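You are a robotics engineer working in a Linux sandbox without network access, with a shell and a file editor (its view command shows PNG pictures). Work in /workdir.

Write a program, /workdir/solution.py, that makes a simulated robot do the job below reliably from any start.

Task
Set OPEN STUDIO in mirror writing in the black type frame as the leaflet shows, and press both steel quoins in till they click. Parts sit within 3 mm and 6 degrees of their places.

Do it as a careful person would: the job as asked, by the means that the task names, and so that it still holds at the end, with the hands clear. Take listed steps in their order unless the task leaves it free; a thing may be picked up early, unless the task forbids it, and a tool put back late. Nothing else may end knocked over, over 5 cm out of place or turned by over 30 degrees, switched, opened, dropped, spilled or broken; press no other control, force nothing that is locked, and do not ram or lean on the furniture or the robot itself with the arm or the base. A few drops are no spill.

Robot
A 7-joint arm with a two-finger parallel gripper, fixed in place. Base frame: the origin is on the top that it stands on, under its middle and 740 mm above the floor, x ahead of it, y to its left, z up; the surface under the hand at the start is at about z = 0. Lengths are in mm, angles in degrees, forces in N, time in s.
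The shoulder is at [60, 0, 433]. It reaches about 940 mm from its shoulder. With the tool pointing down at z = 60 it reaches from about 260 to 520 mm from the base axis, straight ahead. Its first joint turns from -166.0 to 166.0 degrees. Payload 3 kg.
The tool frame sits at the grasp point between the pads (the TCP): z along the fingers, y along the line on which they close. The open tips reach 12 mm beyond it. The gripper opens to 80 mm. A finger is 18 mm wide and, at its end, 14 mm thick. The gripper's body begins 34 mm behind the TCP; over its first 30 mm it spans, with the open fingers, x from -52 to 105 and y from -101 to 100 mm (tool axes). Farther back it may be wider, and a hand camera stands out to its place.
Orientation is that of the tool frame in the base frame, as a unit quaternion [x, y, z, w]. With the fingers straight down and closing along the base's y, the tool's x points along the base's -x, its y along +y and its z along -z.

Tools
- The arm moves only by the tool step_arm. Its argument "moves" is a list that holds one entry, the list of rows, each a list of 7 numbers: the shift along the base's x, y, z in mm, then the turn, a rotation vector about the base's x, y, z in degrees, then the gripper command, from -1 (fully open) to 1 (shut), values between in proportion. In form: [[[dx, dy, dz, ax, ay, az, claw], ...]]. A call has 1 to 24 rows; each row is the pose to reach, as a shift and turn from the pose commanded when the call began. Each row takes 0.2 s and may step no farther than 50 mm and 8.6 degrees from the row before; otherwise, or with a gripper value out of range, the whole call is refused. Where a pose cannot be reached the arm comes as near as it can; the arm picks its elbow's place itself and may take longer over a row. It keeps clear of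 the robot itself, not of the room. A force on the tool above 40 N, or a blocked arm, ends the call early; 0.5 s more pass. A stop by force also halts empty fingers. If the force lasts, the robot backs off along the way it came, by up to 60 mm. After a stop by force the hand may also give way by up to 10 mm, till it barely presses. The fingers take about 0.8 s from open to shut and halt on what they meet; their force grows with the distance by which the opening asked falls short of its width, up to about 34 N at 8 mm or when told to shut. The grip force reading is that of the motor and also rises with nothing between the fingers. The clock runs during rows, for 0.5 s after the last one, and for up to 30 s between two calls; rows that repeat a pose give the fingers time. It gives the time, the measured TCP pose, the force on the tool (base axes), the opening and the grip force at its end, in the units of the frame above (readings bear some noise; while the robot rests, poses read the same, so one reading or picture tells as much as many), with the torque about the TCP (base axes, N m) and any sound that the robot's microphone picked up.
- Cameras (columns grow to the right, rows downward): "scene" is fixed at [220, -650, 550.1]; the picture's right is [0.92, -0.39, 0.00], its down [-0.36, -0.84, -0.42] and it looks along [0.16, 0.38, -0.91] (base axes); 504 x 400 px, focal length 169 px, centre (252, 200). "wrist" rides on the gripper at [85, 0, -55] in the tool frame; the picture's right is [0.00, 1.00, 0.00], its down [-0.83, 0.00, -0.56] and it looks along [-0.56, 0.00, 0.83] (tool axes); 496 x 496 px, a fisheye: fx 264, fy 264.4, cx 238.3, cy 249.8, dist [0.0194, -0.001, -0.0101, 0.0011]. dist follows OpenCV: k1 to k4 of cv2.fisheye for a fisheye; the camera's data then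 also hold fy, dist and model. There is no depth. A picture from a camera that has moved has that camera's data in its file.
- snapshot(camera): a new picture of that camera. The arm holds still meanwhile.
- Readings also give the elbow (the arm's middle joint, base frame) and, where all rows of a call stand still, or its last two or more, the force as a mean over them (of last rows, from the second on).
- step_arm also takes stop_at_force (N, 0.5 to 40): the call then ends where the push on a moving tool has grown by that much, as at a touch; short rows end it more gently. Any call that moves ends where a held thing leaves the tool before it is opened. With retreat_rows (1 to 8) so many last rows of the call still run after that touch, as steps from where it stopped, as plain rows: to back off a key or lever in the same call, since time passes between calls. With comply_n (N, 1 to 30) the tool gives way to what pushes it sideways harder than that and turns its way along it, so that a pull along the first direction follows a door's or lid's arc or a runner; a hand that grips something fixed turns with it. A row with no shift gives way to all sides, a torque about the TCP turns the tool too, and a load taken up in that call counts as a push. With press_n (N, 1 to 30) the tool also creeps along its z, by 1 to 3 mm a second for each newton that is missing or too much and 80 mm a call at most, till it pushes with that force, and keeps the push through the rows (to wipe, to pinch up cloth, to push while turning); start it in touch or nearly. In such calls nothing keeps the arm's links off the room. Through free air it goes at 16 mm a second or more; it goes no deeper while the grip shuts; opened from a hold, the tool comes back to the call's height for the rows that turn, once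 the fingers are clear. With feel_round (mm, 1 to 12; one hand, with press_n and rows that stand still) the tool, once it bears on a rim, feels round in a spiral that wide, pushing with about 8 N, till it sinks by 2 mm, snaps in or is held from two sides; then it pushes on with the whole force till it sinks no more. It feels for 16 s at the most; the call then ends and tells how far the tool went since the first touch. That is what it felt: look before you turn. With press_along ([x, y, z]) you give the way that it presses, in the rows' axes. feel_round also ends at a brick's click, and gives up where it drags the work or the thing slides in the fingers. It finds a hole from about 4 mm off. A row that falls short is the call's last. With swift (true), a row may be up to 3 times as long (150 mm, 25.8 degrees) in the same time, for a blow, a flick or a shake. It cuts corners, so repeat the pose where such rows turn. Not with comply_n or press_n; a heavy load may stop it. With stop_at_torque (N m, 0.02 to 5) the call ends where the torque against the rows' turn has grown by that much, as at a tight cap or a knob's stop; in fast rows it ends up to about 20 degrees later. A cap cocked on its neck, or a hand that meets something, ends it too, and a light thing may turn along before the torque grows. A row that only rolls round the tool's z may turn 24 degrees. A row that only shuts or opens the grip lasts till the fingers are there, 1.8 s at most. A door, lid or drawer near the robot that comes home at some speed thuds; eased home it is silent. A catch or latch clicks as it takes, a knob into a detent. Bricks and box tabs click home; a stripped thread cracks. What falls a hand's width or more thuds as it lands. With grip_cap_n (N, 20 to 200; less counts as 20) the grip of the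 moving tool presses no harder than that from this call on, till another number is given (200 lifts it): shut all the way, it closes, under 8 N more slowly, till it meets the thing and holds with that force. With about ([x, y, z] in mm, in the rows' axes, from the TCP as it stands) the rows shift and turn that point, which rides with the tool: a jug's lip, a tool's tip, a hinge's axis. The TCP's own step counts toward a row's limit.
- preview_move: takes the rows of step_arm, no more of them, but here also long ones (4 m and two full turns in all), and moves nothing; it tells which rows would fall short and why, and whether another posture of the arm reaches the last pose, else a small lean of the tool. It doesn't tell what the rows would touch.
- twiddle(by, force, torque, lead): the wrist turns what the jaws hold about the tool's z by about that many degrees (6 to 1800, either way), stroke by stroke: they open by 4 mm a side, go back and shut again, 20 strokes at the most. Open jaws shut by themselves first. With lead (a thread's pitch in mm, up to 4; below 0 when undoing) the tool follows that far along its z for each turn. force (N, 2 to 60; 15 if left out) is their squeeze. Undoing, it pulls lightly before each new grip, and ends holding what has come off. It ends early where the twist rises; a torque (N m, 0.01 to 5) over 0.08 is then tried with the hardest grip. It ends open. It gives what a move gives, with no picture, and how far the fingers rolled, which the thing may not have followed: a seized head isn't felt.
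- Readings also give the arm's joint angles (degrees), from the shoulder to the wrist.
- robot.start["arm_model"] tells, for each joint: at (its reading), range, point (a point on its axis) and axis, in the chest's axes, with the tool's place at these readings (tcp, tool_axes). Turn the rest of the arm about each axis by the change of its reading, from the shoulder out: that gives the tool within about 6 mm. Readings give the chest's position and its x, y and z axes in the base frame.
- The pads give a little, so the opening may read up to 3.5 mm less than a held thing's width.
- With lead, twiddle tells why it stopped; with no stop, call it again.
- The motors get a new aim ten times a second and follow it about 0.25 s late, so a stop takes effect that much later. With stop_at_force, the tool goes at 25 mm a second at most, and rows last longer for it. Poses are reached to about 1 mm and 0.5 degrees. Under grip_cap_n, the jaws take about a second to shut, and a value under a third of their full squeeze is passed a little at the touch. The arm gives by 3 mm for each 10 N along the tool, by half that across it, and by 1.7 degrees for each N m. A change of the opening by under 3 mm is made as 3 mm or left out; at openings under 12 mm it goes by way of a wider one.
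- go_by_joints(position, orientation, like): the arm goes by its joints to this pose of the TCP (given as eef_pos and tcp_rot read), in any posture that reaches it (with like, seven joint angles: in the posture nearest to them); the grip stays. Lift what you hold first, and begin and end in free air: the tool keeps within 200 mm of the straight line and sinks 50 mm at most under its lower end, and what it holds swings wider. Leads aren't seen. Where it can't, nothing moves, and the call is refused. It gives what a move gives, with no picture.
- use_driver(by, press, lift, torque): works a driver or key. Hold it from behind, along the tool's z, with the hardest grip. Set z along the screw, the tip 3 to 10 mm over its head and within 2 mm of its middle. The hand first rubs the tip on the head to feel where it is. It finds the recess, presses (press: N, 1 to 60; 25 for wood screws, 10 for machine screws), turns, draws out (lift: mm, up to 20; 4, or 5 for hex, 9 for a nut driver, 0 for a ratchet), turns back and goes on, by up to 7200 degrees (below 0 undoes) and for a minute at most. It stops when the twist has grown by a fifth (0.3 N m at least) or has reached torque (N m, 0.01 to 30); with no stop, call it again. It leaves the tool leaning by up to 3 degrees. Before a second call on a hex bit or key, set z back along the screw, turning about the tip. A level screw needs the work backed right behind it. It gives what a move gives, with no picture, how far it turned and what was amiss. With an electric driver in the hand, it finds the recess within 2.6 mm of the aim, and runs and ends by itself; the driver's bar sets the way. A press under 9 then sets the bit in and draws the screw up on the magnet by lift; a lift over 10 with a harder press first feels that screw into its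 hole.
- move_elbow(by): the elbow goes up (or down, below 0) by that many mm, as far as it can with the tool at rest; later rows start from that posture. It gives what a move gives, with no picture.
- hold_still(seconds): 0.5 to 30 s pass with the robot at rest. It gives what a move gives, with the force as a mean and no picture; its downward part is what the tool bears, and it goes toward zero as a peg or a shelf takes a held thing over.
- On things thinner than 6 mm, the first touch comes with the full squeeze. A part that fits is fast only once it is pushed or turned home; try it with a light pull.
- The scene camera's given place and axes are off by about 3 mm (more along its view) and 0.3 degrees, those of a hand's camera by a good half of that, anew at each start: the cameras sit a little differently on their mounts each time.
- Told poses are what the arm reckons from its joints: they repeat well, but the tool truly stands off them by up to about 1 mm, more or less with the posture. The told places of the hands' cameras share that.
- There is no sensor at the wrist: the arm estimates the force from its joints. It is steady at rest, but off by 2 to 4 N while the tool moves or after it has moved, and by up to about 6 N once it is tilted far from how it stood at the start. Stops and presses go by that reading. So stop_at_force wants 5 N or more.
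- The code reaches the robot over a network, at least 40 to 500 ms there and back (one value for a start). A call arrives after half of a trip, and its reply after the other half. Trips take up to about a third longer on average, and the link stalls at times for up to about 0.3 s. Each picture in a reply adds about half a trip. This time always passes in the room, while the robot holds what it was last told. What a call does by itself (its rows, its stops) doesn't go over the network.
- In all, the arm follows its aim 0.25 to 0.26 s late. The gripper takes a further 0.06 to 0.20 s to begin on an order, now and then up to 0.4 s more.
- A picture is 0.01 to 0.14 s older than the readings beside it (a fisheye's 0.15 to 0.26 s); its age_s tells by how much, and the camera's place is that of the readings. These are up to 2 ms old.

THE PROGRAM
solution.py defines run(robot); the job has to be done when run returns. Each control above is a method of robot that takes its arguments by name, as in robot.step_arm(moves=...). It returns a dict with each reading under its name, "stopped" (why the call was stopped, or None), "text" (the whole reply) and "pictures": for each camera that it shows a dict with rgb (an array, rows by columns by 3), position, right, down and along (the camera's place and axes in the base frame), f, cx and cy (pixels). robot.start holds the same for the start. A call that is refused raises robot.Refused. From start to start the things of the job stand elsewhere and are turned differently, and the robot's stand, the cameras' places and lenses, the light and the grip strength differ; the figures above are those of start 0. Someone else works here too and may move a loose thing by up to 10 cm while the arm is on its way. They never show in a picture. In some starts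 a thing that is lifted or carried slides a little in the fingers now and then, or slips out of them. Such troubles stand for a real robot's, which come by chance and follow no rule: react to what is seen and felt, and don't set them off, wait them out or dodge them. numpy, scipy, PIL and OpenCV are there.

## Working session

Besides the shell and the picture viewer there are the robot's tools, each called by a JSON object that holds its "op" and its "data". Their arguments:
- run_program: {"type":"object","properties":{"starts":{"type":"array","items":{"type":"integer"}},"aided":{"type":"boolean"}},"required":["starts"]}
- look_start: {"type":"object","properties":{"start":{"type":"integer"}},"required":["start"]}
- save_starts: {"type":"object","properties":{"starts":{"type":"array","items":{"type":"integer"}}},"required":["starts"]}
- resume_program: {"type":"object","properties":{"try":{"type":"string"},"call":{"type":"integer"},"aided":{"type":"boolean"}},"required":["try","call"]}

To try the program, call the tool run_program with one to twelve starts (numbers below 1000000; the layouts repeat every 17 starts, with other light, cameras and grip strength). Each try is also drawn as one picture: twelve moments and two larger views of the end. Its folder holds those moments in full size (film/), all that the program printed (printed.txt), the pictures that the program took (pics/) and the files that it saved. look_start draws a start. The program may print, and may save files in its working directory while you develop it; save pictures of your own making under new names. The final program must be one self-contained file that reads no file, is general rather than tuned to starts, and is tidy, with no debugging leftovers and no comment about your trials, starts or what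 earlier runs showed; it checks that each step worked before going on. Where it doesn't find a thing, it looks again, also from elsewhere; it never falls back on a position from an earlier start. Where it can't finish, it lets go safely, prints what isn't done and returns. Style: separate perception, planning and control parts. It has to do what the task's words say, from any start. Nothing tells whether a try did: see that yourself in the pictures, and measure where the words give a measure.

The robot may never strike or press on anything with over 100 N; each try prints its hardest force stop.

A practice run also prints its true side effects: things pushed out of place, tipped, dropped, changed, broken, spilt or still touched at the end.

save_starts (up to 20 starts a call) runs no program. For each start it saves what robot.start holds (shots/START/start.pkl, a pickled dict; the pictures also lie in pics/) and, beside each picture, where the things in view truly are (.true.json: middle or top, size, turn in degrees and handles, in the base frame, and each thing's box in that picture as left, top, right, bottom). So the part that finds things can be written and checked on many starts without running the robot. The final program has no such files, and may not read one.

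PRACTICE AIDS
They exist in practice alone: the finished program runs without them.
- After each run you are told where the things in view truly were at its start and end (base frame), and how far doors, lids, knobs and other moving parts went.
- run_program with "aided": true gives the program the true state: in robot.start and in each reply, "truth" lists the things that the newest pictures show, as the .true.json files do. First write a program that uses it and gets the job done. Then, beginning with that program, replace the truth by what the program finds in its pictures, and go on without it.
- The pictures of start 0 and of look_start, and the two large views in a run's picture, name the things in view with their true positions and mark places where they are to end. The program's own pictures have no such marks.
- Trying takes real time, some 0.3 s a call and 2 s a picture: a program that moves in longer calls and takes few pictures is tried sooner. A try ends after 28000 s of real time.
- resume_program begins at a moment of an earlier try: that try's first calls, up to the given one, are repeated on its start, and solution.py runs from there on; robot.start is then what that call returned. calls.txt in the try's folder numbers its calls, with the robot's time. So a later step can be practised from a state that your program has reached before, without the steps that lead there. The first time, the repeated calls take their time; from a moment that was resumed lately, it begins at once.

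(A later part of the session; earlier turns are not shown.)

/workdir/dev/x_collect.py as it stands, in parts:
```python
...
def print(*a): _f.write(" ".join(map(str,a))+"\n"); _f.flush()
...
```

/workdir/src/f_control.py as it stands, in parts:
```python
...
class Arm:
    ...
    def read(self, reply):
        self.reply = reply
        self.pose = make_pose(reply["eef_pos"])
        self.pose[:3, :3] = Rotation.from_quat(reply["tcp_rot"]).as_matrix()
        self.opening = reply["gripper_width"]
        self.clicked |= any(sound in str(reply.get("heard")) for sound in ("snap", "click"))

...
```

```bash
cd /workdir && cat dev/hooks.py; ls runs/024_start108; wc -l runs/024_start108/dev.txt
```

```text
import pickle,time,traceback,sys
np.set_printoptions(suppress=True,linewidth=250,precision=2)
_f=open("dev.txt","w"); LOG=[]; JOB=[None]; NCALL=[0]
def note(*a): _f.write(" ".join(map(str,a))+"\n"); _f.flush()
f3=lambda M:'(%.1f,%.1f,%.1f|%.1f)'%(*M[:3,3],yaw_of(M))
f6=lambda M:'(%.1f,%.1f,%.1f|%.1f,%.1f,%.1f)'%(*M[:3,3],*rotvec_of(M))
v3=lambda p:'%.1f,%.1f,%.1f'%tuple(p)
KNOWN=('stopped','text','clock','eef_pos','tcp_rot','wrist_force','wrist_torque','gripper_width','grasp_force','joint angles','elbow','truth','pictures','chest position','chest axes',"joints allow a turn about the tool's z of",'mean force','stops so far')
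class Spy:
    def __init__(s,r): s._r=r; s.start=r.start; s.Refused=r.Refused
    def __getattr__(s,n):
        def call(**k):
            r=getattr(s._r,n)(**k); NCALL[0]+=1; j=JOB[0]
            if n=='snapshot':
                b=j.bench
                LOG.append(dict(n=NCALL[0],tag=sys._getframe(2).f_code.co_name+'/'+sys._getframe(3).f_code.co_name,pic=r['pictures'][k['camera']],pose=j.arm.pose,w=j.arm.opening,truth=r.get('truth'),mount=j.arm.mount,gain=j.arm.gain,
                    held=j.held and (j.held.kind,j.hold,j.grip.closing),grip=j.held and vars(j.grip),places=[(p.pushed,p.locked) for p in j.places],
                    bench=b and dict(trays=b.trays,leaflet=b.leaflet,frame=b.frame,parts=[(p.kind,p.pose,p.quality) for p in b.parts])))
                note(NCALL[0],' snap',len(LOG)-1,LOG[-1]['tag'])
            elif n=='preview_move':
                if r.get('would fall short'): note(NCALL[0],' PREVIEW',r['text'][:100].replace('\n',' '))
            else:
                p=np.array(r['eef_pos']); F=np.array(r['wrist_force']); w=''
                if j.bench is not None:
                    q=apply(inverse(j.bench.frame),p)
                    if np.hypot(*q[:2])<130: p=q; F=j.bench.frame[:3,:3].T@F; w='F'
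                fr=sys._getframe(1)
                while not isinstance(fr.f_locals.get('self'),Job) and fr.f_back: fr=fr.f_back
                extra={a:b for a,b in r.items() if a not in KNOWN and not a.startswith('stopped in') and n!='move_elbow'}
                st=(r['stopped'] or '').replace("the force on the tool changed by as much as was asked; the commanded pose now lies on the row's line, as far along as the tool got",'GUARD')
                note(NCALL[0],' %.0fs'%r['clock'],fr.f_code.co_name if n=='step_arm' else n,w+v3(p),'f',v3(F),'w',r['gripper_width'],st and 'STOP '+st,extra and 'EXTRA '+str(extra) or '',np.round(r['joint angles']).astype(int).tolist() if fr.f_code.co_name=='travel' else '')
            return r
        return call
def _wrap(obj,name,show):
    old=obj[name] if isinstance(obj,dict) else getattr(obj,name)
    def new(*a,**k):
        r=old(*a,**k); show(r,*a,**k); return r
    obj.__setitem__(name,new) if isinstance(obj,dict) else setattr(obj,name,new)
def _held(r,v,kind,g,c):
    e=inverse(g)@r.pose; note('   SLID' if np.linalg.norm(e[:3,3])>2 or np.linalg.norm(rotvec_of(e))>2.5 or r.agreeing<.6 else '   held',kind,f6(e),'%.2f'%r.agreeing)
_wrap(globals(),'fit_held',_held)
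_wrap(globals(),'calibrate_mount',lambda r,v,f:note('   mount',r[0],f3(r[1]),'%.2f'%r[2],len(v)))
_wrap(globals(),'find_leaflet',lambda r,*a:note('   leaflet',f3(r.pose),'%.2f'%r.support))
_wrap(globals(),'find_frame',lambda r,*a:note('   frame',f3(r.pose),'%.2f'%r.support))
_wrap(Bench,'discover',lambda r,b,v,k:note('   discover missing',b.missing()))
_wrap(Bench,'forget',lambda r,b,p:note('   FORGET',p.kind,f3(p.pose)))
_wrap(Trouble,'__init__',lambda r,t,*a:note('TROUBLE',*a))
_mf=Bench.move_frame
def _move_frame(b,pose):
    e=inverse(b.frame)@pose
    if np.hypot(*e[:2,3])>1.2 or abs(yaw_of(e))>.5: note('   FRAMEMOVED',f3(e))
    _mf(b,pose)
Bench.move_frame=_move_frame
_rv=Bench.review
def _review(b,v,*a):
    old={p:p.pose for p in b.parts}; r=_rv(b,v,*a)
    note('   review',' '.join(p.kind[:2]+('F'+f3(inverse(b.frame)@p.pose) if b.in_frame(p.pose[:3,3]) else f3(inverse(old[p])@p.pose)) for p in r if distance(p.pose,JOB[0].arm.pose)<45 or distance(p.pose,old[p])>2)); return r
Bench.review=_review
_adv=Job.advance
def _advance(j,place):
    if place.steps==1: note('== place',j.places.index(place),place.kind,f3(place.home))
    _adv(j,place)
Job.advance=_advance
_ap=Job.approach
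def _approach(j,part,o):
    g=_ap(j,part,o)
    if g: note('   grip',part.kind,'lean %.0f drag %d skew %d axis %d h %.0f'%(np.degrees(np.arccos(min(1,-g.hold[2,2]))),g.drag,g.skew,g.closing,g.hold[2,3]))
    return g
Job.approach=_approach
_init=Job.__init__
def _jinit(j,robot):
    JOB[0]=j; _init(j,Spy(robot))
    if 'ST' in globals():
        b=ST['bench']; a=j.arm; a.mount=ST['mount']; a.gain=ST.get('gain',np.array([.96,.99,1.05]))
        j.bench=Bench(b['trays'],b['leaflet'],b['frame']); j.bench.parts=[Part(*p) for p in b['parts']]
        a.claw=1.0 if ST['held'] or ST['w']<1 else 1-ST['w']/40; j.survey=lambda:None
        for p,(n,k) in zip(j.places,ST.get('places',[(1,False)]*11)): p.pushed,p.locked=n,k
        if ST['held']:
            kind,j.hold,c=ST['held']; j.held=min((p for p in j.bench.parts if p.kind==kind),key=lambda p:distance(p.pose,a.pose))
            j.grip=Grip(**ST['grip']) if ST.get('grip') else grips(kind,True)[0]
Job.__init__=_jinit
_run=run
def run(robot):
    try: _run(robot)
    except Exception: note('CRASH',traceback.format_exc())
    finally:
        j=JOB[0]
        if j.bench: note('END',*['%s%s'%(p.kind[:2],f3(inverse(j.bench.frame)@p.pose)) for p in j.bench.parts])
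        pickle.dump(LOG,open('log.pkl','wb'))
calls.txt
dev.txt
film
film.png
log.pkl
pics
printed.txt
solution.py
1959 runs/024_start108/dev.txt
```

```bash
cd /workdir && awk '/== place 11/{f=1} f' runs/024_start108/dev.txt | grep -v PREVIEW | head -70 | cut -c1-190; echo; grep -c PREVIEW runs/024_start108/dev.txt
```

```text
== place 11 I (-38.0,-5.9,3.0|0.0)
390  536s approach F-15.2,-42.4,75.3 f 0.4,-0.9,-2.4 w 67.5   
392  538s travel 107.0,271.0,77.3 f 2.4,-0.7,-1.2 w 67.5   [114, 31, -24, 148, 9, 41, -19]
393  540s move_elbow 107.4,271.2,77.2 f 1.9,0.4,0.2 w 67.5   [105, 30, -17, 148, 2, 40, -14]
394  snap 60 approach/_approach
   review I(-0.6,0.4,0.0|-1.2)
395  542s approach 107.5,271.4,77.2 f 1.6,-0.6,-1.1 w 79.5   
397  542s travel 113.6,271.7,77.1 f 0.6,-2.0,-2.1 w 79.5   [104, 30, -17, 148, 2, 41, -14]
398  543s move_elbow 113.5,271.6,77.1 f 0.6,-2.0,-2.0 w 79.5   [104, 30, -17, 148, 2, 41, -14]
399  snap 61 approach/_approach
   review I(-0.0,-0.1,0.0|0.2)
   grip I lean 38 drag -12 skew 0 axis 1 h 27
400  545s take 116.0,258.9,61.6 f 1.0,1.9,0.1 w 79.5   
401  548s take 119.3,236.8,31.8 f 0.1,0.0,1.3 w 79.5   
402  549s take 119.3,236.7,31.7 f 0.1,0.1,1.3 w 41.1   
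403  552s take 114.4,265.9,69.9 f 1.1,-1.1,-3.1 w 41.1   
405  553s travel 149.9,296.3,70.0 f 1.2,-1.0,-1.5 w 41.1   [98, 33, -17, 142, 2, 43, -15]
406  554s move_elbow 149.5,296.3,69.7 f 1.2,-0.1,0.7 w 41.1   [84, 32, -6, 142, -9, 44, -6]
407  558s lower 149.6,296.7,31.7 f 1.5,0.2,1.0 w 41.1   
408  559s let_go 149.8,296.6,30.7 f 2.5,0.2,0.1 w 48.3   
409  560s rise 149.8,296.3,76.2 f -0.4,-0.1,-1.7 w 48.3   
410  snap 62 verify/let_go
   review I(-0.1,-0.2,0.0|-0.3)
411  562s approach 149.8,296.3,76.1 f -0.4,0.0,-1.7 w 56.1   
413  566s travel 150.3,340.5,76.5 f -0.3,-1.4,-1.4 w 56.1   [94, 32, -22, 142, -122, 2, -4]
414  570s travel 150.6,289.7,70.3 f -1.7,0.4,-1.6 w 56.1   [73, 35, -8, 138, -148, -8, -57]
415  snap 63 approach/_approach
   review I(0.2,1.2,0.0|0.8)
   grip I lean 0 drag 0 skew 0 axis 1 h 20
416  572s take 148.6,289.6,53.7 f 0.2,-1.8,-0.6 w 56.1   
417  574s take 148.5,289.3,25.8 f 1.0,-0.5,-1.5 w 56.1   
418  576s take 149.0,289.4,25.8 f -0.8,0.2,-1.1 w 41.1   
419  578s take 148.9,289.2,63.3 f 1.5,-0.5,-2.5 w 41.1   
421  582s travel F-44.4,-73.9,61.6 f 1.8,-2.4,-1.6 w 41.1   [62, 54, -24, 102, -141, -33, 63]
422  583s travel F-44.4,-44.9,61.3 f -0.1,-1.9,-2.0 w 41.1  EXTRA {'out of reach, approached as far as the arm can': 'row 3 (row 3: joint 5, 6 at its end (1 is at the shoulder); short by 8.0
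423  585s rise F-43.7,-46.0,80.2 f -0.3,0.2,-4.2 w 41.1   
TROUBLE the arm did not get through
435  588s travel 266.5,331.8,63.9 f 1.2,-1.5,-2.4 w 41.1   [69, 44, -18, 121, -142, -21, 77]
436  589s move_elbow 266.6,331.7,63.8 f 1.1,-1.5,-2.4 w 41.1   [69, 44, -18, 121, -142, -21, 77]
437  592s lower 266.6,331.8,25.7 f 0.1,0.5,-0.9 w 41.1   
438  593s let_go 266.6,331.8,25.7 f 0.0,0.6,-1.1 w 48.3   
439  595s rise 266.4,331.8,70.6 f -0.4,-0.3,-2.8 w 48.3   
440  snap 64 verify/let_go
   review I(1.6,-0.4,0.0|-0.2)
441  596s approach 266.5,331.8,70.5 f -0.4,-0.4,-2.9 w 56.1   
447  597s approach 266.5,331.8,70.5 f -0.4,-0.3,-2.8 w 56.1   
449  598s travel 267.3,330.0,74.5 f 0.4,-0.8,-3.8 w 56.1   [71, 42, -20, 122, -141, -22, 76]
450  599s move_elbow 267.3,329.9,74.4 f 0.5,-0.9,-3.8 w 56.1   [71, 42, -20, 122, -141, -22, 76]
451  snap 65 approach/_approach
   review I(-0.2,-0.2,0.0|-0.1)
   grip I lean 0 drag 0 skew 0 axis 1 h 24
452  600s take 266.5,330.3,57.8 f -1.0,-0.8,-0.6 w 56.1   
453  603s take 266.9,330.4,29.4 f -0.6,0.1,-0.2 w 56.1   
454  605s take 266.8,330.3,29.3 f -0.6,0.1,-0.1 w 41.1   
455  607s take 267.1,330.1,67.3 f 0.7,-0.9,-1.1 w 41.1   
467  609s travel 267.0,332.0,67.1 f -0.5,0.2,-2.1 w 41.1   [69, 43, -18, 121, -144, -21, 78]
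468  610s move_elbow 267.0,332.0,67.2 f -0.5,0.2,-2.1 w 41.1   [69, 43, -18, 121, -144, -21, 78]
469  613s lower 267.0,331.9,29.4 f 0.2,-0.1,2.1 w 41.1   
470  614s let_go 266.9,331.8,29.3 f 0.0,-0.4,0.6 w 48.0   
471  616s rise 266.2,331.5,74.1 f -0.2,0.5,-3.5 w 48.0   
472  snap 66 verify/let_go
   review I(-0.1,-0.7,0.0|-0.2)
473  617s approach 266.2,331.6,74.0 f -0.2,0.5,-3.5 w 56.1   
479  619s approach 266.2,331.6,74.0 f -0.1,0.5,-3.5 w 56.1   
485  620s approach 266.2,331.6,74.0 f -0.2,0.5,-3.5 w 56.1   
487  621s travel 270.4,326.0,70.7 f -0.1,0.1,-2.1 w 56.1   [69, 43, -19, 122, -142, -21, 76]
488  622s move_elbow 270.3,326.0,70.7 f -0.2,0.2,-2.1 w 56.1   [69, 43, -19, 122, -142, -21, 76]
489  snap 67 approach/_approach
   review I(0.2,0.1,0.0|0.2)
   grip I lean 0 drag 0 skew 0 axis 1 h 20

915
```

```bash
cd /workdir && cat > dev/j5.py <<'E'
import re,sys,glob,numpy as np
for d in sorted(glob.glob(sys.argv[1])):
    try: L=open(d+'/dev.txt').read().split('\n')
    except Exception: continue
    J=[(l.split()[0],l.split()[2],eval(re.search(r'\[[-\d, ]+\]$',l.strip()).group(0))) for l in L if re.search(r'\[[-\d, ]+\]$',l.strip())]
    if not J: continue
    a=np.array([j for _,_,j in J]); 
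    big=[(n,j[4],j[5]) for n,w,j in J if abs(j[4])>60]
    print(d[5:],len(J),'max|j5|',abs(a[:,4]).max(),'j6 min',a[:,5].min(),'n>60',len(big),big[:5])
E
python3 dev/j5.py 'runs/0[12]*' | cut -c1-200; sed -n 410,416p runs/024_start108/calls.txt | cut -c1-300; grep -n "PREVIEW" runs/024_start108/dev.txt | head -3 | cut -c1-200
```

```text
410 560.3 s snapshot
411 561.6 s step_arm
412 561.8 s preview_move
413 566.4 s step_arm
414 570.4 s step_arm
415 570.4 s snapshot
416 571.6 s step_arm
470:424  PREVIEW would fall short: row 1, 2 (row 1: joint 5, 6 at its end (1 is at the shoulder); short by 29.0 mm an
471:425  PREVIEW would fall short: row 2, 3, 4 (row 2: joint 5, 6 at its end (1 is at the shoulder); short by 22.0 mm
472:426  PREVIEW would fall short: row 1, 2, 3, 4 (row 1: joint 5, 6 at its end (1 is at the shoulder); short by 26.0Traceback (most recent call last):
  File "/workdir/dev/j5.py", line 5, in <module>
    J=[(l.split()[0],l.split()[2],eval(re.search(r'\[[-\d, ]+\]$',l.strip()).group(0))) for l in L if re.search(r'\[[-\d, ]+\]$',l.strip())]
                                  ~~~~^^^^^^^^^^^^^^^^^^^^^^^^^^^^^^^^^^^^^^^^^^^^^^^^
  File "<string>", line 1
    [-55  38  -4 135  15   7  16]
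     ^^^^^^^^^^^
SyntaxError: invalid syntax. Perhaps you forgot a comma?
```

```bash
cd /workdir && cat dev/mock.py; cat dev/mk.sh; cat dev/sum.py
```

```text
# offline kinematic mock: python3 dev/mock.py FIRST LAST [wild] ; V=1 for a trace
exec(open('/workdir/dev/p1.py').read().split("if __name__")[0])
import os,traceback
V=os.environ.get('V'); LENS=dict(f=264,fy=264.4,cx=238.3,cy=249.8,dist=[0.0194,-0.001,-0.0101,0.0011],model='fisheye',rgb=np.zeros((496,496,3),np.uint8))
CAM=np.eye(4); CAM[:3,:3]=np.column_stack([(0,1,0),unit(np.array([-.83,0,-.56])),unit(np.array([-.56,0,.83]))]); CAM[:3,3]=CAMERA_OFFSET
def say(*a):
    if V: print(W.calls,*a)
def free_spot(B,p,r,rng,turn=180):
    for _ in range(200):
        d=rng.uniform(20,r); a=rng.uniform(0,6.3); xy=p.pose[:2,3]+d*np.array([np.cos(a),np.sin(a)])
        q=make_pose((*xy,B.floor((*xy,0))),yaw_of(p.pose)+rng.uniform(-turn,turn)); b=solid(p.kind).at(raised(q,.5))
        if (not b.grown((6,6,0)).overlaps(B.obstacles(without=p)).any() and not b.grown((25,25,80)).overlaps(B.furniture()).any() and not B.in_frame(q[:3,3])
            and np.hypot(*(xy-(60,0)))<800): return q
class World:
    class Refused(Exception): pass
    def __init__(s,seed,wild):
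        s.rng=rng=np.random.default_rng(seed); s.B=B=layout(seed%17); s.calls=0; s.events=[]; s.held=None; s.w=80.; s.locked=set()
        B.leaflet=B.leaflet@make_pose((rng.uniform(-5,5),rng.uniform(-2,4),0))
        if wild:
            for _ in range(300):
                f=make_pose(apply(between(B.trays),(rng.uniform(-45,45),rng.uniform(-70,50),0)),rng.uniform(0,360)); b=FRAME_BODY.at(raised(f,.5))
                if not b.grown((6,6,0)).overlaps(TRAY_BODY.at(B.trays)+B.bodies()+B.furniture()).any(): B.frame=f; break
            for p in rng.choice([p for p in B.parts if p.kind in TYPE],2,replace=False):
                q=free_spot(B,p,100,rng); p.pose=p.pose if q is None else q
        c=between(B.trays)[:2,3]; s.pose=tool_pose((*c,200),bearing_of(tool_pose((*c,200)))+45); s.aim=s.pose
        s.bias=rng.normal(0,.7,3)*(1,1,.3); s.mover=rng.integers(0,25); s.slip=rng.random()<.4
        s.start=s.reply(None)
    def reply(s,stopped,**k): return dict(stopped=stopped,eef_pos=s.pose[:3,3].copy(),tcp_rot=Rotation.from_matrix(s.pose[:3,:3]).as_quat(),gripper_width=s.w,elbow=SHOULDER,**{'joint angles':np.zeros(7)},**k)
    def preview_move(s,moves): s.calls+=1; return {}
    def move_elbow(s,by): return s.reply(None)
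    def snapshot(s,camera):
        s.calls+=1; c=s.pose@CAM
        return {'pictures':{'wrist':dict(LENS,position=c[:3,3],right=c[:3,0],down=c[:3,1],along=c[:3,2])}}
    def settle(s,p):
        p.pose=make_pose((*p.pose[:2,3],s.B.floor(p.pose[:3,3])),yaw_of(p.pose))
    def claw(s,w):
        B=s.B
        if s.held and w>s.w+1: s.settle(s.held); s.held=None
        if not s.held and w<s.w:
            gap=Boxes.spanning((-9,9,-s.w/2,s.w/2,-6,12)).at(s.pose)
            hit=[p for p in B.parts if gap.overlaps(p.body()).any()]
            if len(hit)>1: s.events.append('two in grip')
            if hit:
                p=hit[0]; y=s.pose[:3,1]; ax=int(abs(y@p.pose[:3,1])>abs(y@p.pose[:3,0])); a=p.pose[:3,ax]*np.sign(p.pose[:3,ax]@y)
                if w<SIZE[p.kind][ax]:
                    p.pose=p.pose@make_pose(yaw=np.degrees(np.arcsin(np.cross(a,y)[2]))); p.pose[:3,3]+=y*(y@(s.pose[:3,3]-p.pose[:3,3]))
                    s.held=p; s.rel=inverse(s.pose)@p.pose; s.w=SIZE[p.kind][ax]-.4; say('grasp',p.kind,f3(p.pose),'ax',ax,'lean %.0f'%np.degrees(np.arccos(min(1,-s.pose[2,2]))),'z %.0f'%s.pose[2,3],'twist %.0f'%twist_of(s.pose))
        if not s.held: s.w=w
    def step_arm(s,moves,stop_at_force=None):
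        s.calls+=1; B=s.B; rng=s.rng; R=np.array(moves[0]); assert len(R)<=24
        d=np.diff(np.vstack([np.zeros(7),R]),axis=0); assert np.linalg.norm(d[:,:3],axis=1).max()<=50,'step'
        rr=Rotation.from_rotvec(np.vstack([np.zeros(3),R[:,3:6]]),degrees=True); assert np.degrees((rr[1:]*rr[:-1].inv()).magnitude()).max()<=8.6,'turn'
        s.claw(40*(1-R[0,6])); P=[]; last=s.pose; stick=rng.uniform(-.6,.6,3)*(abs(R[-1,:3]).max()>.01)
        for r in R:
            g=np.eye(4); g[:3,:3]=turned(r[3:6])[:3,:3]@s.aim[:3,:3]; g[:3,3]=s.aim[:3,3]+r[:3]
            n=int(np.linalg.norm(g[:3,3]-last[:3,3])/(.4 if stop_at_force or abs(d[:,:3]).max()<4 else 6))+1
            for t in np.arange(1,n+1)/n:
                q=g.copy(); q[:3,3]=last[:3,3]*(1-t)+g[:3,3]*t; P.append(q)
            last=g
        P=np.array(P); way=P[-1,:3,3]-s.pose[:3,3]; level=abs(way[2])<.5*np.hypot(*way[:2])
        if not s.held and np.linalg.norm(way)>100:
            s.mover-=1
            if s.mover==0:
                p=min((p for p in B.parts),key=lambda p:distance(p.pose,P[-1])); q=None if B.in_frame(p.pose[:3,3]) else free_spot(B,p,100,rng,40)
                if q is not None: p.pose=q; say('MOVED',p.kind)
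        if s.held and s.slip and np.linalg.norm(way)>30 and way[2]>-5 and rng.random()<.04:
            s.rel=inverse(s.pose)@raised(s.pose@s.rel,-rng.uniform(3,9)); say('SLIDE')
        pushed=None
        if s.w<1 and level and stop_at_force:
            c=[p for p in B.parts if finger_boxes(0).at(P).overlaps(p.body()).any()]; pushed=min(c,key=lambda p:abs((inverse(B.frame)@p.pose)[0,3]-(inverse(B.frame)@s.pose)[0,3]),default=None)
        body=(PALM+CAMERA_BODY+finger_boxes(s.w)).grown(-.5)
        if s.held: body=body+solid(s.held.kind).grown((-.7,-.7,-.2)).at(s.rel)
        O=STAND+BACKGROUND.at(B.leaflet)+TABLE+TRAY_BODY.at(B.trays)+FRAME_BODY.at(B.frame)+sum((p.body() for p in B.parts if p is not s.held and p is not pushed),Boxes())
        H=body.at(P).overlaps(O).reshape(len(P),-1); H&=~body.at(s.pose).overlaps(O); hit=H.any(1); stopped=None; extra={}
        end=P[-1]
        if hit.any() and abs(R[:,:6]).max()>.01:
            i=np.argmax(hit); k=np.argmax(H[i]); q=min((p for p in B.parts),key=lambda p:distance(p.pose,s.pose))
            if q.kind==QUOIN and s.w<1 and way[2]<-15 and distance(q.pose,s.pose)<5:
                if rng.random()<.8 and q not in s.locked: s.locked.add(q); extra['heard']='snap'
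            elif not stop_at_force and k<len(body.half)-bool(s.held): s.events.append('hit %d@%d'%(k,s.calls))
            elif not stop_at_force and level: s.events.append('load hit@%d'%s.calls); say('LOADHIT',f3(s.pose),f3(P[i]),f3(P[-1]),f3(P[i]@s.rel),np.nonzero(O.overlaps(body.at(P[i]))))
            elif k<5: s.events.append('palm touch@%d'%s.calls)
            if stop_at_force or way[2]<0: stopped='force'; end=P[i-1] if i else s.pose; say('stop',k)
        if pushed:
            F=inverse(B.frame); home=min((pl for pl in lay_out() if pl.kind==pushed.kind),key=lambda pl:abs(pl.home[0,3]-(F@pushed.pose)[0,3]))
            for _ in range(300):
                if not finger_boxes(0).at(end).overlaps(pushed.body()).any() or (F@pushed.pose)[1,3]>=home.home[1,3]: break
                q=F@pushed.pose; pushed.pose=B.frame@make_pose((q[0,3],q[1,3]+.25,BED),180*round(yaw_of(q)/180))
        if pushed: say('pushed',pushed.kind,f3(inverse(B.frame)@pushed.pose),'tool',f3(inverse(B.frame)@end),stopped)
        s.aim=end; s.pose=make_pose(0*stick if stopped else stick*(1,1,.5))@end
        if s.held: s.held.pose=s.pose@s.rel
        return s.reply(stopped,**extra)
def noisy(pose,k=1.):
    r=W.rng; return make_pose(W.pose[:3,:3]@W.bias*(1,1,0)*.6)@pose@make_pose((*r.normal(0,.3*k,2),0),r.normal(0,.3*k))
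def _judge(b,view,kind,guess,hiders,span):
    for p in W.B.parts:
        e=inverse(guess)@p.pose; per=180 if kind in REVERSIBLE else 360
        if p.kind==kind and p is not W.held and (abs(e[:2,3])<np.array(span[:2])+2).all() and abs(wrap(yaw_of(e),per))<12 and abs(e[2,3])<4:
            q=noisy(guess@make_pose((*e[:2,3],0),wrap(yaw_of(e),per)),(.3 if kind in SPACERS else 1)*(4 if W.rng.random()<.01 else 1)); return Part(kind,q,.85),Fit(q,.9,.9,1)
    return Part(kind,guess,0.),Fit(guess,.2,.2,1)
Bench.judge=_judge
def guess_parts(view,kinds,hiders):
    for p in W.B.parts:
        if p.kind in kinds and distance(p.pose,view.pose)<min(1.4*view.eye[2],230)-30:
            t=p.pose[:3,3]+(0,0,min(SIZE[p.kind][2],21.5))
            if view.shows(t[None],hiders)[0]: yield p.kind,make_pose(view.eye+(t-view.eye)*(25-view.eye[2])/(t[2]-view.eye[2]),yaw_of(p.pose))
def fit_held(view,kind,guess,closing):
    t=W.held.pose; t=t@make_pose(yaw=180) if abs(wrap(yaw_of(t)-yaw_of(guess)))>90 else t
    return Fit(make_pose(W.pose[:3,:3]@W.bias*(1,1,0)*.4)@noisy(t,.4),.9,.9,1)
def _track(b,view): b.move_frame(noisy(W.B.frame,.5)); return True
Bench.track_frame=_track
def _survey(j):
    B=W.B; j.bench=Bench(B.trays,noisy(B.leaflet,.5)@make_pose((0,W.rng.normal(0,.7),0)),noisy(B.frame)); j.bench.parts=[Part(p.kind,noisy(p.pose,1.5),.8) for p in B.parts]; W.job=j
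Job.survey=_survey
_ti=Trouble.__init__
def _tinit(t,*a): _ti(t,*a); W.troubles.append(a[0]); say('TROUBLE',*a)
Trouble.__init__=_tinit
if V:
    for n in ('put_aside','push_home','press_in','land','find'):
        def mk(n,f):
            def g(j,*a):
                r=f(j,*a); say(n,[getattr(x,'kind',x) for x in a][:1],r); return r
            return g
        setattr(Job,n,mk(n,getattr(Job,n)))
STEPS_PER_PLACE=12
if __name__=='__main__':
  import io,contextlib
  for seed in range(int(sys.argv[1]),int(sys.argv[2])+1):
    W=World(seed,len(sys.argv)>3); W.troubles=[]; t0=time.time(); out=io.StringIO()
    try:
        with contextlib.redirect_stdout(sys.stdout if V else out): run(W)
    except Exception: out.write('CRASH '+traceback.format_exc()[-160:].replace('\n','|'))
    bad=[pl.kind for pl in lay_out() if not any(p.kind==pl.kind and np.hypot(*misplacement(W.B,p,pl)[0][:2])<3.2 for p in W.B.parts)]
    o=out.getvalue().strip().split('\nNot done')[0]
    print(seed,'L%d'%(seed%17),'%.0fs'%(time.time()-t0),W.calls,'OK' if o.startswith('OPEN') and not bad else 'FAIL '+o[:600]+str(bad[:2]),*W.events[:4],*['%s x%d;'%(k.replace('the ','').replace(' part',''),n) for k,n in Counter(W.troubles).most_common(3) if n>1 or 'had been' not in k],flush=True)
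    if os.environ.get('D') and W.job.open_places():
        j=W.job; B=j.bench; pl=j.open_places()[0]; p=part_for(B,pl,j.places); F=inverse(B.frame)
        print('place',pl.kind,f3(pl.home),'part',f3(p.pose),f3(F@p.pose),'frame',f3(B.frame),'setbacks',usable_setbacks(B,p,pl),'landing grips',len(landing_grips(B,p,pl)))
        print([q.kind[:2]+f3(F@q.pose) for q in B.parts if B.in_frame(q.pose[:3,3])])
        O=B.obstacles(without=p)
        for g in [g for g in grips(p.kind,True) if not g.drag and g.opening-g.width>10 and g.hold[2,2]<-.99]:
            for sb in pl.setbacks[::2]:
                t=B.frame@pl.home@make_pose((0,-sb,pl.drops[0]))@g.hold; h=hand_boxes(g.width+RELEASE,0).at(column(t,CARRY))
                print(' z%.0f sb%d tw%.0f'%(g.hold[2,3],sb,twist_of(t)),in_reach(t),sorted(set(np.nonzero(h.overlaps(O))[0]%11)),np.nonzero(O.overlaps(h))[0],end=';')
        print()
#!/bin/bash
# mk.sh first last [wild]: both cores, print only the noteworthy
export OMP_NUM_THREADS=1; m=$(( ($1+$2)/2 ))
timeout 560 python3 /workdir/dev/mock.py $1 $m $3 > /tmp/m1.txt 2>&1 &
timeout 560 python3 /workdir/dev/mock.py $((m+1)) $2 $3 > /tmp/m2.txt 2>&1; wait
cat /tmp/m1.txt /tmp/m2.txt > /tmp/m.txt; grep -v " OK$" /tmp/m.txt | cut -c1-240 | head -12; echo "$(grep -c ' OK' /tmp/m.txt) ok of $(grep -c '^[0-9]* L' /tmp/m.txt)"
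# compact summary of runs: sum.py runs/NNN_*
exec(open('/workdir/dev/lib.py').read())
import re,os
for r in sys.argv[1:]:
    T=open(r+'/dev.txt').read().splitlines(); pr=open(r+'/printed.txt').read().strip().replace('\n',' | ')[:150]
    clock=[m.group(1) for l in T if (m:=re.match(r'\d+  (\d+)s',l))]
    print('##',r[5:],'L%d'%(int(r.split('start')[1])%17),clock[-1]+'s',pr)
    ev=[]; call=''; place=''
    for l in T:
        if l[:1].isdigit(): call=l.split()[0]
        if l.startswith('== place'): place=l.split()[3]
        if re.search('TROUBLE|SLID|CRASH|FORGET|FRAMEMOVED',l): ev.append((call,re.sub(r'\s+',' ',l.strip())[:80]))
        elif 'STOP' in l and 'press_in' not in l and ('GUARD' not in l or ' lower ' not in l): ev.append((call,l.split()[2]+' '+l.split('STOP')[1][:90].replace(' stopped in row','')))
        elif 'heard' in l: ev.append((call,l.split()[2]+' '+l.split('EXTRA')[1][:40]+l.split('STOP')[-1].split('EXTRA')[0][15:70].replace('the force on the tool passed its','')[:18]))
    seen=Counter(); out=[]
    for c,e in ev:
        k=re.sub(r'[-\d.]+','',e); seen[k]+=1
        if seen[k]<=2: out.append(c+':'+e)
    print('   '+'; '.join(out[:16]), '(+%d more)'%(len(ev)-min(16,len(out))) if len(ev)>min(16,len(out)) else '')
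    if os.path.exists(r+'/log.pkl'):
        L=pickle.load(open(r+'/log.pkl','rb')); tr=[l['truth'] for l in L if l['truth'] and any(t['name']=='type frame' for t in l['truth'])]
        if tr:
            f=[t for t in tr[-1] if t['name']=='type frame'][0]; f0=[t for t in tr[0] if t['name']=='type frame'][0]
            B=Bench([np.eye(4),make_pose((500,0,0))],None,make_pose((*f['centre'][:2],0),f['yaw'])); P=tparts(tr[-1]); errs=[]
            for pl in lay_out():
                c=[misplacement(B,p,pl) for p in P if p.kind==pl.kind]
                c=min(c,key=lambda e:np.hypot(*e[0][:2]),default=None)
                errs.append((pl.kind[:2],np.hypot(*c[0][:2]),abs(c[1])) if c else (pl.kind[:2],999,0))
            print('   worst',[(k,round(float(d),1),round(float(a))) for k,d,a in sorted(errs,key=lambda e:-e[1]-e[2]/2)[:3]],'frame moved %.0f'%np.hypot(*(np.array(f['centre'])-f0['centre'])[:2]))
```

```bash
cd /workdir && sed -i 's/eval(re.search(r.\\\[\[-\\d, \]+\\\]\$.,l.strip()).group(0))/[int(x) for x in re.findall(r"-?\\d+",l[l.rindex("["):])]/' dev/j5.py && python3 - <<'E'
s=open('/workdir/dev/j5.py').read()
s=s.replace("    if not J: continue","    J=[j for j in J if len(j[2])==7]\n    if not J: continue")
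open('/workdir/dev/j5.py','w').write(s)
E
python3 dev/j5.py 'runs/0[12]*' | cut -c1-170
```

```text
011_start0 9 max|j5| 15 j6 min 6 n>60 0 []
012_start0 4 max|j5| 19 j6 min -16 n>60 0 []
013_start0 34 max|j5| 20 j6 min -17 n>60 0 []
014_start0 73 max|j5| 21 j6 min -16 n>60 0 []
015_start38 106 max|j5| 64 j6 min -20 n>60 1 [('48', -64, 2)]
015_start39 82 max|j5| 43 j6 min -25 n>60 0 []
015_start45 214 max|j5| 152 j6 min -30 n>60 97 [('17', 69, -17), ('18', 77, -23), ('152', 112, 29), ('153', 112, 29), ('188', 134, -18)]
015_start47 81 max|j5| 47 j6 min -11 n>60 0 []
016_start51 12 max|j5| 35 j6 min -2 n>60 0 []
016_start52 15 max|j5| 40 j6 min -2 n>60 0 []
016_start53 15 max|j5| 60 j6 min 0 n>60 0 []
016_start54 18 max|j5| 73 j6 min -17 n>60 1 [('18', 73, -13)]
016_start55 14 max|j5| 59 j6 min -3 n>60 0 []
016_start57 14 max|j5| 45 j6 min -1 n>60 0 []
016_start58 12 max|j5| 41 j6 min -2 n>60 0 []
016_start59 17 max|j5| 85 j6 min -30 n>60 4 [('10', -77, -6), ('11', -85, -3), ('18', 68, -9), ('19', 81, -6)]
016_start62 18 max|j5| 77 j6 min -15 n>60 2 [('18', 66, -15), ('39', -77, -10)]
016_start64 15 max|j5| 62 j6 min -2 n>60 1 [('48', -62, 4)]
016_start65 11 max|j5| 30 j6 min 3 n>60 0 []
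016_start67 14 max|j5| 48 j6 min -4 n>60 0 []
017_start55 103 max|j5| 56 j6 min -25 n>60 0 []
017_start62 55 max|j5| 112 j6 min -33 n>60 8 [('18', 72, -18), ('39', -93, -4), ('40', -93, -4), ('44', -87, 5), ('120', -62, -11)]
017_start64 136 max|j5| 51 j6 min -18 n>60 0 []
018_start72 7 max|j5| 63 j6 min 55 n>60 1 [('14', -63, 88)]
018_start79 108 max|j5| 144 j6 min -33 n>60 15 [('45', -70, 3), ('46', -73, 5), ('54', 64, 2), ('73', 71, -12), ('80', 84, 2)]
018_start81 132 max|j5| 98 j6 min -18 n>60 5 [('282', -77, 4), ('283', -98, 4), ('284', -98, 4), ('291', -81, 4), ('300', 69, 0)]
023_start102 95 max|j5| 78 j6 min -22 n>60 1 [('367', 78, 4)]
023_start115 92 max|j5| 98 j6 min -20 n>60 5 [('257', -77, 3), ('258', -98, 4), ('259', -98, 4), ('266', -80, 3), ('275', 73, 1)]
023_start117 116 max|j5| 145 j6 min -27 n>60 17 [('7', 106, 39), ('8', 103, 13), ('33', 70, 46), ('34', 70, 46), ('41', 84, 35)]
024_start103 112 max|j5| 110 j6 min -18 n>60 8 [('282', -78, 8), ('283', -99, 10), ('284', -99, 10), ('291', -86, 11), ('300', 80, 5)]
024_start104 105 max|j5| 62 j6 min -23 n>60 1 [('92', 62, -23)]
024_start105 81 max|j5| 107 j6 min -29 n>60 7 [('11', -61, -11), ('37', 84, 33), ('38', 107, 30), ('39', 106, 13), ('46', 100, 30)]
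024_start108 179 max|j5| 164 j6 min -33 n>60 96 [('278', -62, -6), ('413', -122, 2), ('414', -148, -8), ('421', -141, -33), ('422', -164, -32)]
024_start109 110 max|j5| 68 j6 min -15 n>60 2 [('293', -62, -13), ('525', 68, -1)]
024_start111 95 max|j5| 80 j6 min -24 n>60 4 [('18', -66, 12), ('123', 62, 2), ('350', -79, 3), ('351', -80, 12)]
024_start112 116 max|j5| 101 j6 min -16 n>60 4 [('271', -64, -2), ('272', -101, -6), ('273', -100, -6), ('280', -68, -2)]
024_start114 102 max|j5| 97 j6 min -29 n>60 9 [('18', -64, 13), ('99', 62, -29), ('192', -94, 4), ('193', -90, -5), ('200', -97, -3)]
024_start116 110 max|j5| 78 j6 min -10 n>60 5 [('267', -75, 8), ('268', -62, 2), ('378', -68, 6), ('379', -78, 2), ('528', 72, 2)]
024_start140 118 max|j5| 57 j6 min -28 n>60 0 []
024_start158 91 max|j5| 53 j6 min -22 n>60 0 []
024_start161 98 max|j5| 85 j6 min -30 n>60 8 [('17', -81, -2), ('18', -85, -1), ('26', 75, -6), ('85', -69, -4), ('131', 66, -7)]
```

```bash
cd /workdir && g(){ awk -v a=$2 -v b=$3 '$1>=a && $1<=b && /\]$/ && $1 ~ /^[0-9]+$/' runs/$1/dev.txt | sed 's/ f [^ ]* w / w /' | cut -c1-110; echo; }; g 024_start103 275 305; g 024_start112 265 290; g 024_start105 30 55; g 023_start117 1 50; g 018_start79 40 100
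```

```text
282  435s travel 235.5,322.1,68.8 w 38.0   [32, 33, 15, 146, -78, 8, -85]
283  437s travel 118.6,313.9,65.6 w 38.0   [42, 34, 19, 149, -99, 10, -110]
284  438s move_elbow 118.8,313.8,65.6 w 38.0   [42, 34, 19, 149, -99, 10, -110]
291  449s travel 166.7,344.0,58.7 w 24.0   [38, 36, 19, 145, -86, 11, -100]
292  451s move_elbow 166.7,343.5,58.6 w 24.0   [73, 32, -4, 154, -19, -7, -152]
299  465s travel 165.5,344.3,66.1 w 56.0   [76, 31, 7, 152, 48, -4, -61]
300  469s travel 165.7,344.6,65.4 w 56.0   [97, 33, -9, 146, 80, 5, 39]
301  471s move_elbow 165.5,343.9,65.7 w 56.0   [79, 32, 6, 150, 58, -4, 56]

271  388s travel 189.1,334.3,68.6 w 38.1   [59, 31, -3, 150, -64, -2, -101]
272  390s travel 120.7,315.8,66.0 w 38.1   [76, 33, -11, 146, -101, -6, -99]
273  391s move_elbow 120.7,315.8,65.9 w 38.1   [76, 33, -12, 146, -100, -6, -100]
280  400s travel 167.9,344.6,58.9 w 24.1   [64, 34, -4, 147, -68, -2, -111]
281  402s move_elbow 168.4,344.7,59.2 w 24.1   [72, 32, -6, 153, -32, -6, -141]
288  413s travel 169.4,344.9,65.4 w 56.0   [72, 31, 1, 156, 5, -6, -82]

32  52s travel 197.5,-384.7,160.1 w 80.0   [-30, 17, -33, 152, 34, 16, -5]
33  53s move_elbow 198.0,-384.7,160.0 w 80.0   [-51, 14, -16, 153, 16, 14, 8]
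37  66s travel F13.7,-21.9,160.1 w 56.0   [88, 34, -76, 167, 84, 33, -80]
38  69s travel 329.8,116.3,65.6 w 56.0   [94, 45, -44, 154, 107, 30, -140]
39  71s move_elbow 330.0,116.7,65.9 w 56.0   [67, 34, -23, 152, 106, 13, -149]
46  81s travel F65.0,28.3,57.5 w 42.0   [45, 48, -43, 147, 100, 30, -177]
47  84s move_elbow F64.9,28.9,56.4 w 42.0   [-24, 33, 10, 155, 35, -10, -138]

3  4s travel 351.6,-66.1,339.7 w 79.9   [-23, -40, 12, 169, 10, 51, -20]
4  5s move_elbow 351.9,-66.4,339.8 w 79.9   [-23, -40, 12, 169, 10, 51, -20]
7  10s travel F0.1,-0.1,89.4 w 79.9   [-112, -48, 125, 160, 106, 39, -68]
8  12s move_elbow F0.1,0.4,90.0 w 79.9   [-148, -29, 152, 157, 103, 13, -78]
15  19s travel F1.3,30.1,250.2 w 79.9   [-50, -25, 43, 171, 32, 32, -121]
16  24s travel F0.4,0.2,90.3 w 79.9   [-2, 27, -26, 166, -50, -15, -140]
19  28s travel F-0.1,0.5,89.6 w 79.9   [-13, 24, -8, 169, -15, -13, -78]
22  33s travel F0.3,0.3,89.9 w 79.9   [-30, 26, 21, 167, 38, -15, 24]
23  35s travel F-0.0,0.3,89.9 w 79.9   [-35, 27, 28, 165, 52, -16, 47]
26  38s travel 351.6,142.4,160.5 w 79.9   [56, 6, -24, 168, 19, 7, 73]
29  49s travel 209.4,256.9,160.3 w 79.9   [50, 3, 8, 173, -6, 4, -19]
30  50s travel 201.5,262.9,159.9 w 79.9   [50, 3, 9, 173, -7, 4, -23]
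33  62s travel 411.6,-323.5,160.1 w 79.9   [28, 48, -64, 135, 70, 46, -88]
34  63s travel 411.8,-323.2,160.1 w 79.9   [28, 48, -64, 135, 70, 46, -88]
35  66s move_elbow 412.1,-323.1,159.9 w 79.9   [-33, 20, -8, 141, 8, 20, -49]
38  73s travel 261.7,-322.9,159.7 w 79.9   [-46, 11, -10, 158, 10, 11, -66]
41  85s travel 340.5,82.4,159.8 w 79.9   [116, 36, -76, 165, 84, 35, -154]
42  88s travel 331.9,299.5,159.8 w 79.9   [124, 37, -64, 148, 70, 35, -180]
43  90s move_elbow 332.0,299.9,160.3 w 79.9   [83, 16, -29, 153, 29, 16, -153]
46  96s travel F-33.1,9.2,160.8 w 79.9   [67, 8, -61, 171, 55, 9, -99]
47  99s travel 281.6,-240.4,159.9 w 79.9   [35, 23, -65, 161, 68, 22, -95]
48  101s move_elbow 281.9,-240.2,159.7 w 79.9   [-1, 8, -37, 166, 34, 9, -71]

42  35s travel F0.2,0.5,130.4 w 80.0   [42, 12, -7, 170, -29, -3, 22]
45  42s travel F0.2,-0.2,129.7 w 80.0   [14, 15, 12, 164, -70, 3, -92]
46  44s travel F0.1,-0.5,129.5 w 80.0   [8, 15, 17, 164, -73, 5, -125]
47  46s move_elbow F-0.1,-0.5,129.3 w 80.0   [38, 13, -7, 169, -44, -2, -148]
50  51s travel F0.1,-0.4,129.9 w 80.0   [42, 12, -1, 172, -6, -4, -86]
53  57s travel F0.2,-0.1,129.6 w 80.0   [59, 13, -2, 166, 56, 1, 12]
54  60s travel F-0.2,-0.3,129.7 w 80.0   [65, 14, -7, 165, 64, 2, 42]
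55  62s move_elbow F-0.2,-0.1,129.5 w 80.0   [44, 12, 5, 171, 22, -3, 74]
58  66s travel 169.1,393.7,160.2 w 80.0   [79, 13, -3, 154, 3, 13, 72]
61  78s travel 3.5,347.7,159.4 w 80.0   [78, 9, 16, 163, -17, 9, 21]
64  91s travel 480.3,82.4,160.1 w 80.0   [66, 24, -46, 147, 48, 23, -113]
65  93s move_elbow 479.6,82.4,160.1 w 80.0   [41, 17, -25, 149, 25, 17, -97]
68  102s travel 372.4,-22.5,160.1 w 80.0   [31, 6, -28, 169, 24, 6, -111]
69  104s move_elbow 372.7,-22.3,160.0 w 80.0   [31, 6, -28, 169, 24, 6, -111]
73  118s travel 142.6,312.0,70.3 w 68.0   [67, 32, 21, 153, 71, -12, -120]
80  134s travel F64.8,28.6,61.2 w 41.2   [68, 33, -3, 146, 84, 2, -78]
81  136s move_elbow F65.0,28.7,61.3 w 41.2   [49, 32, 11, 153, 47, -8, -48]
92  154s travel F69.4,-8.8,59.4 w 0.0   [45, 33, 8, 152, 43, -6, -50]
```

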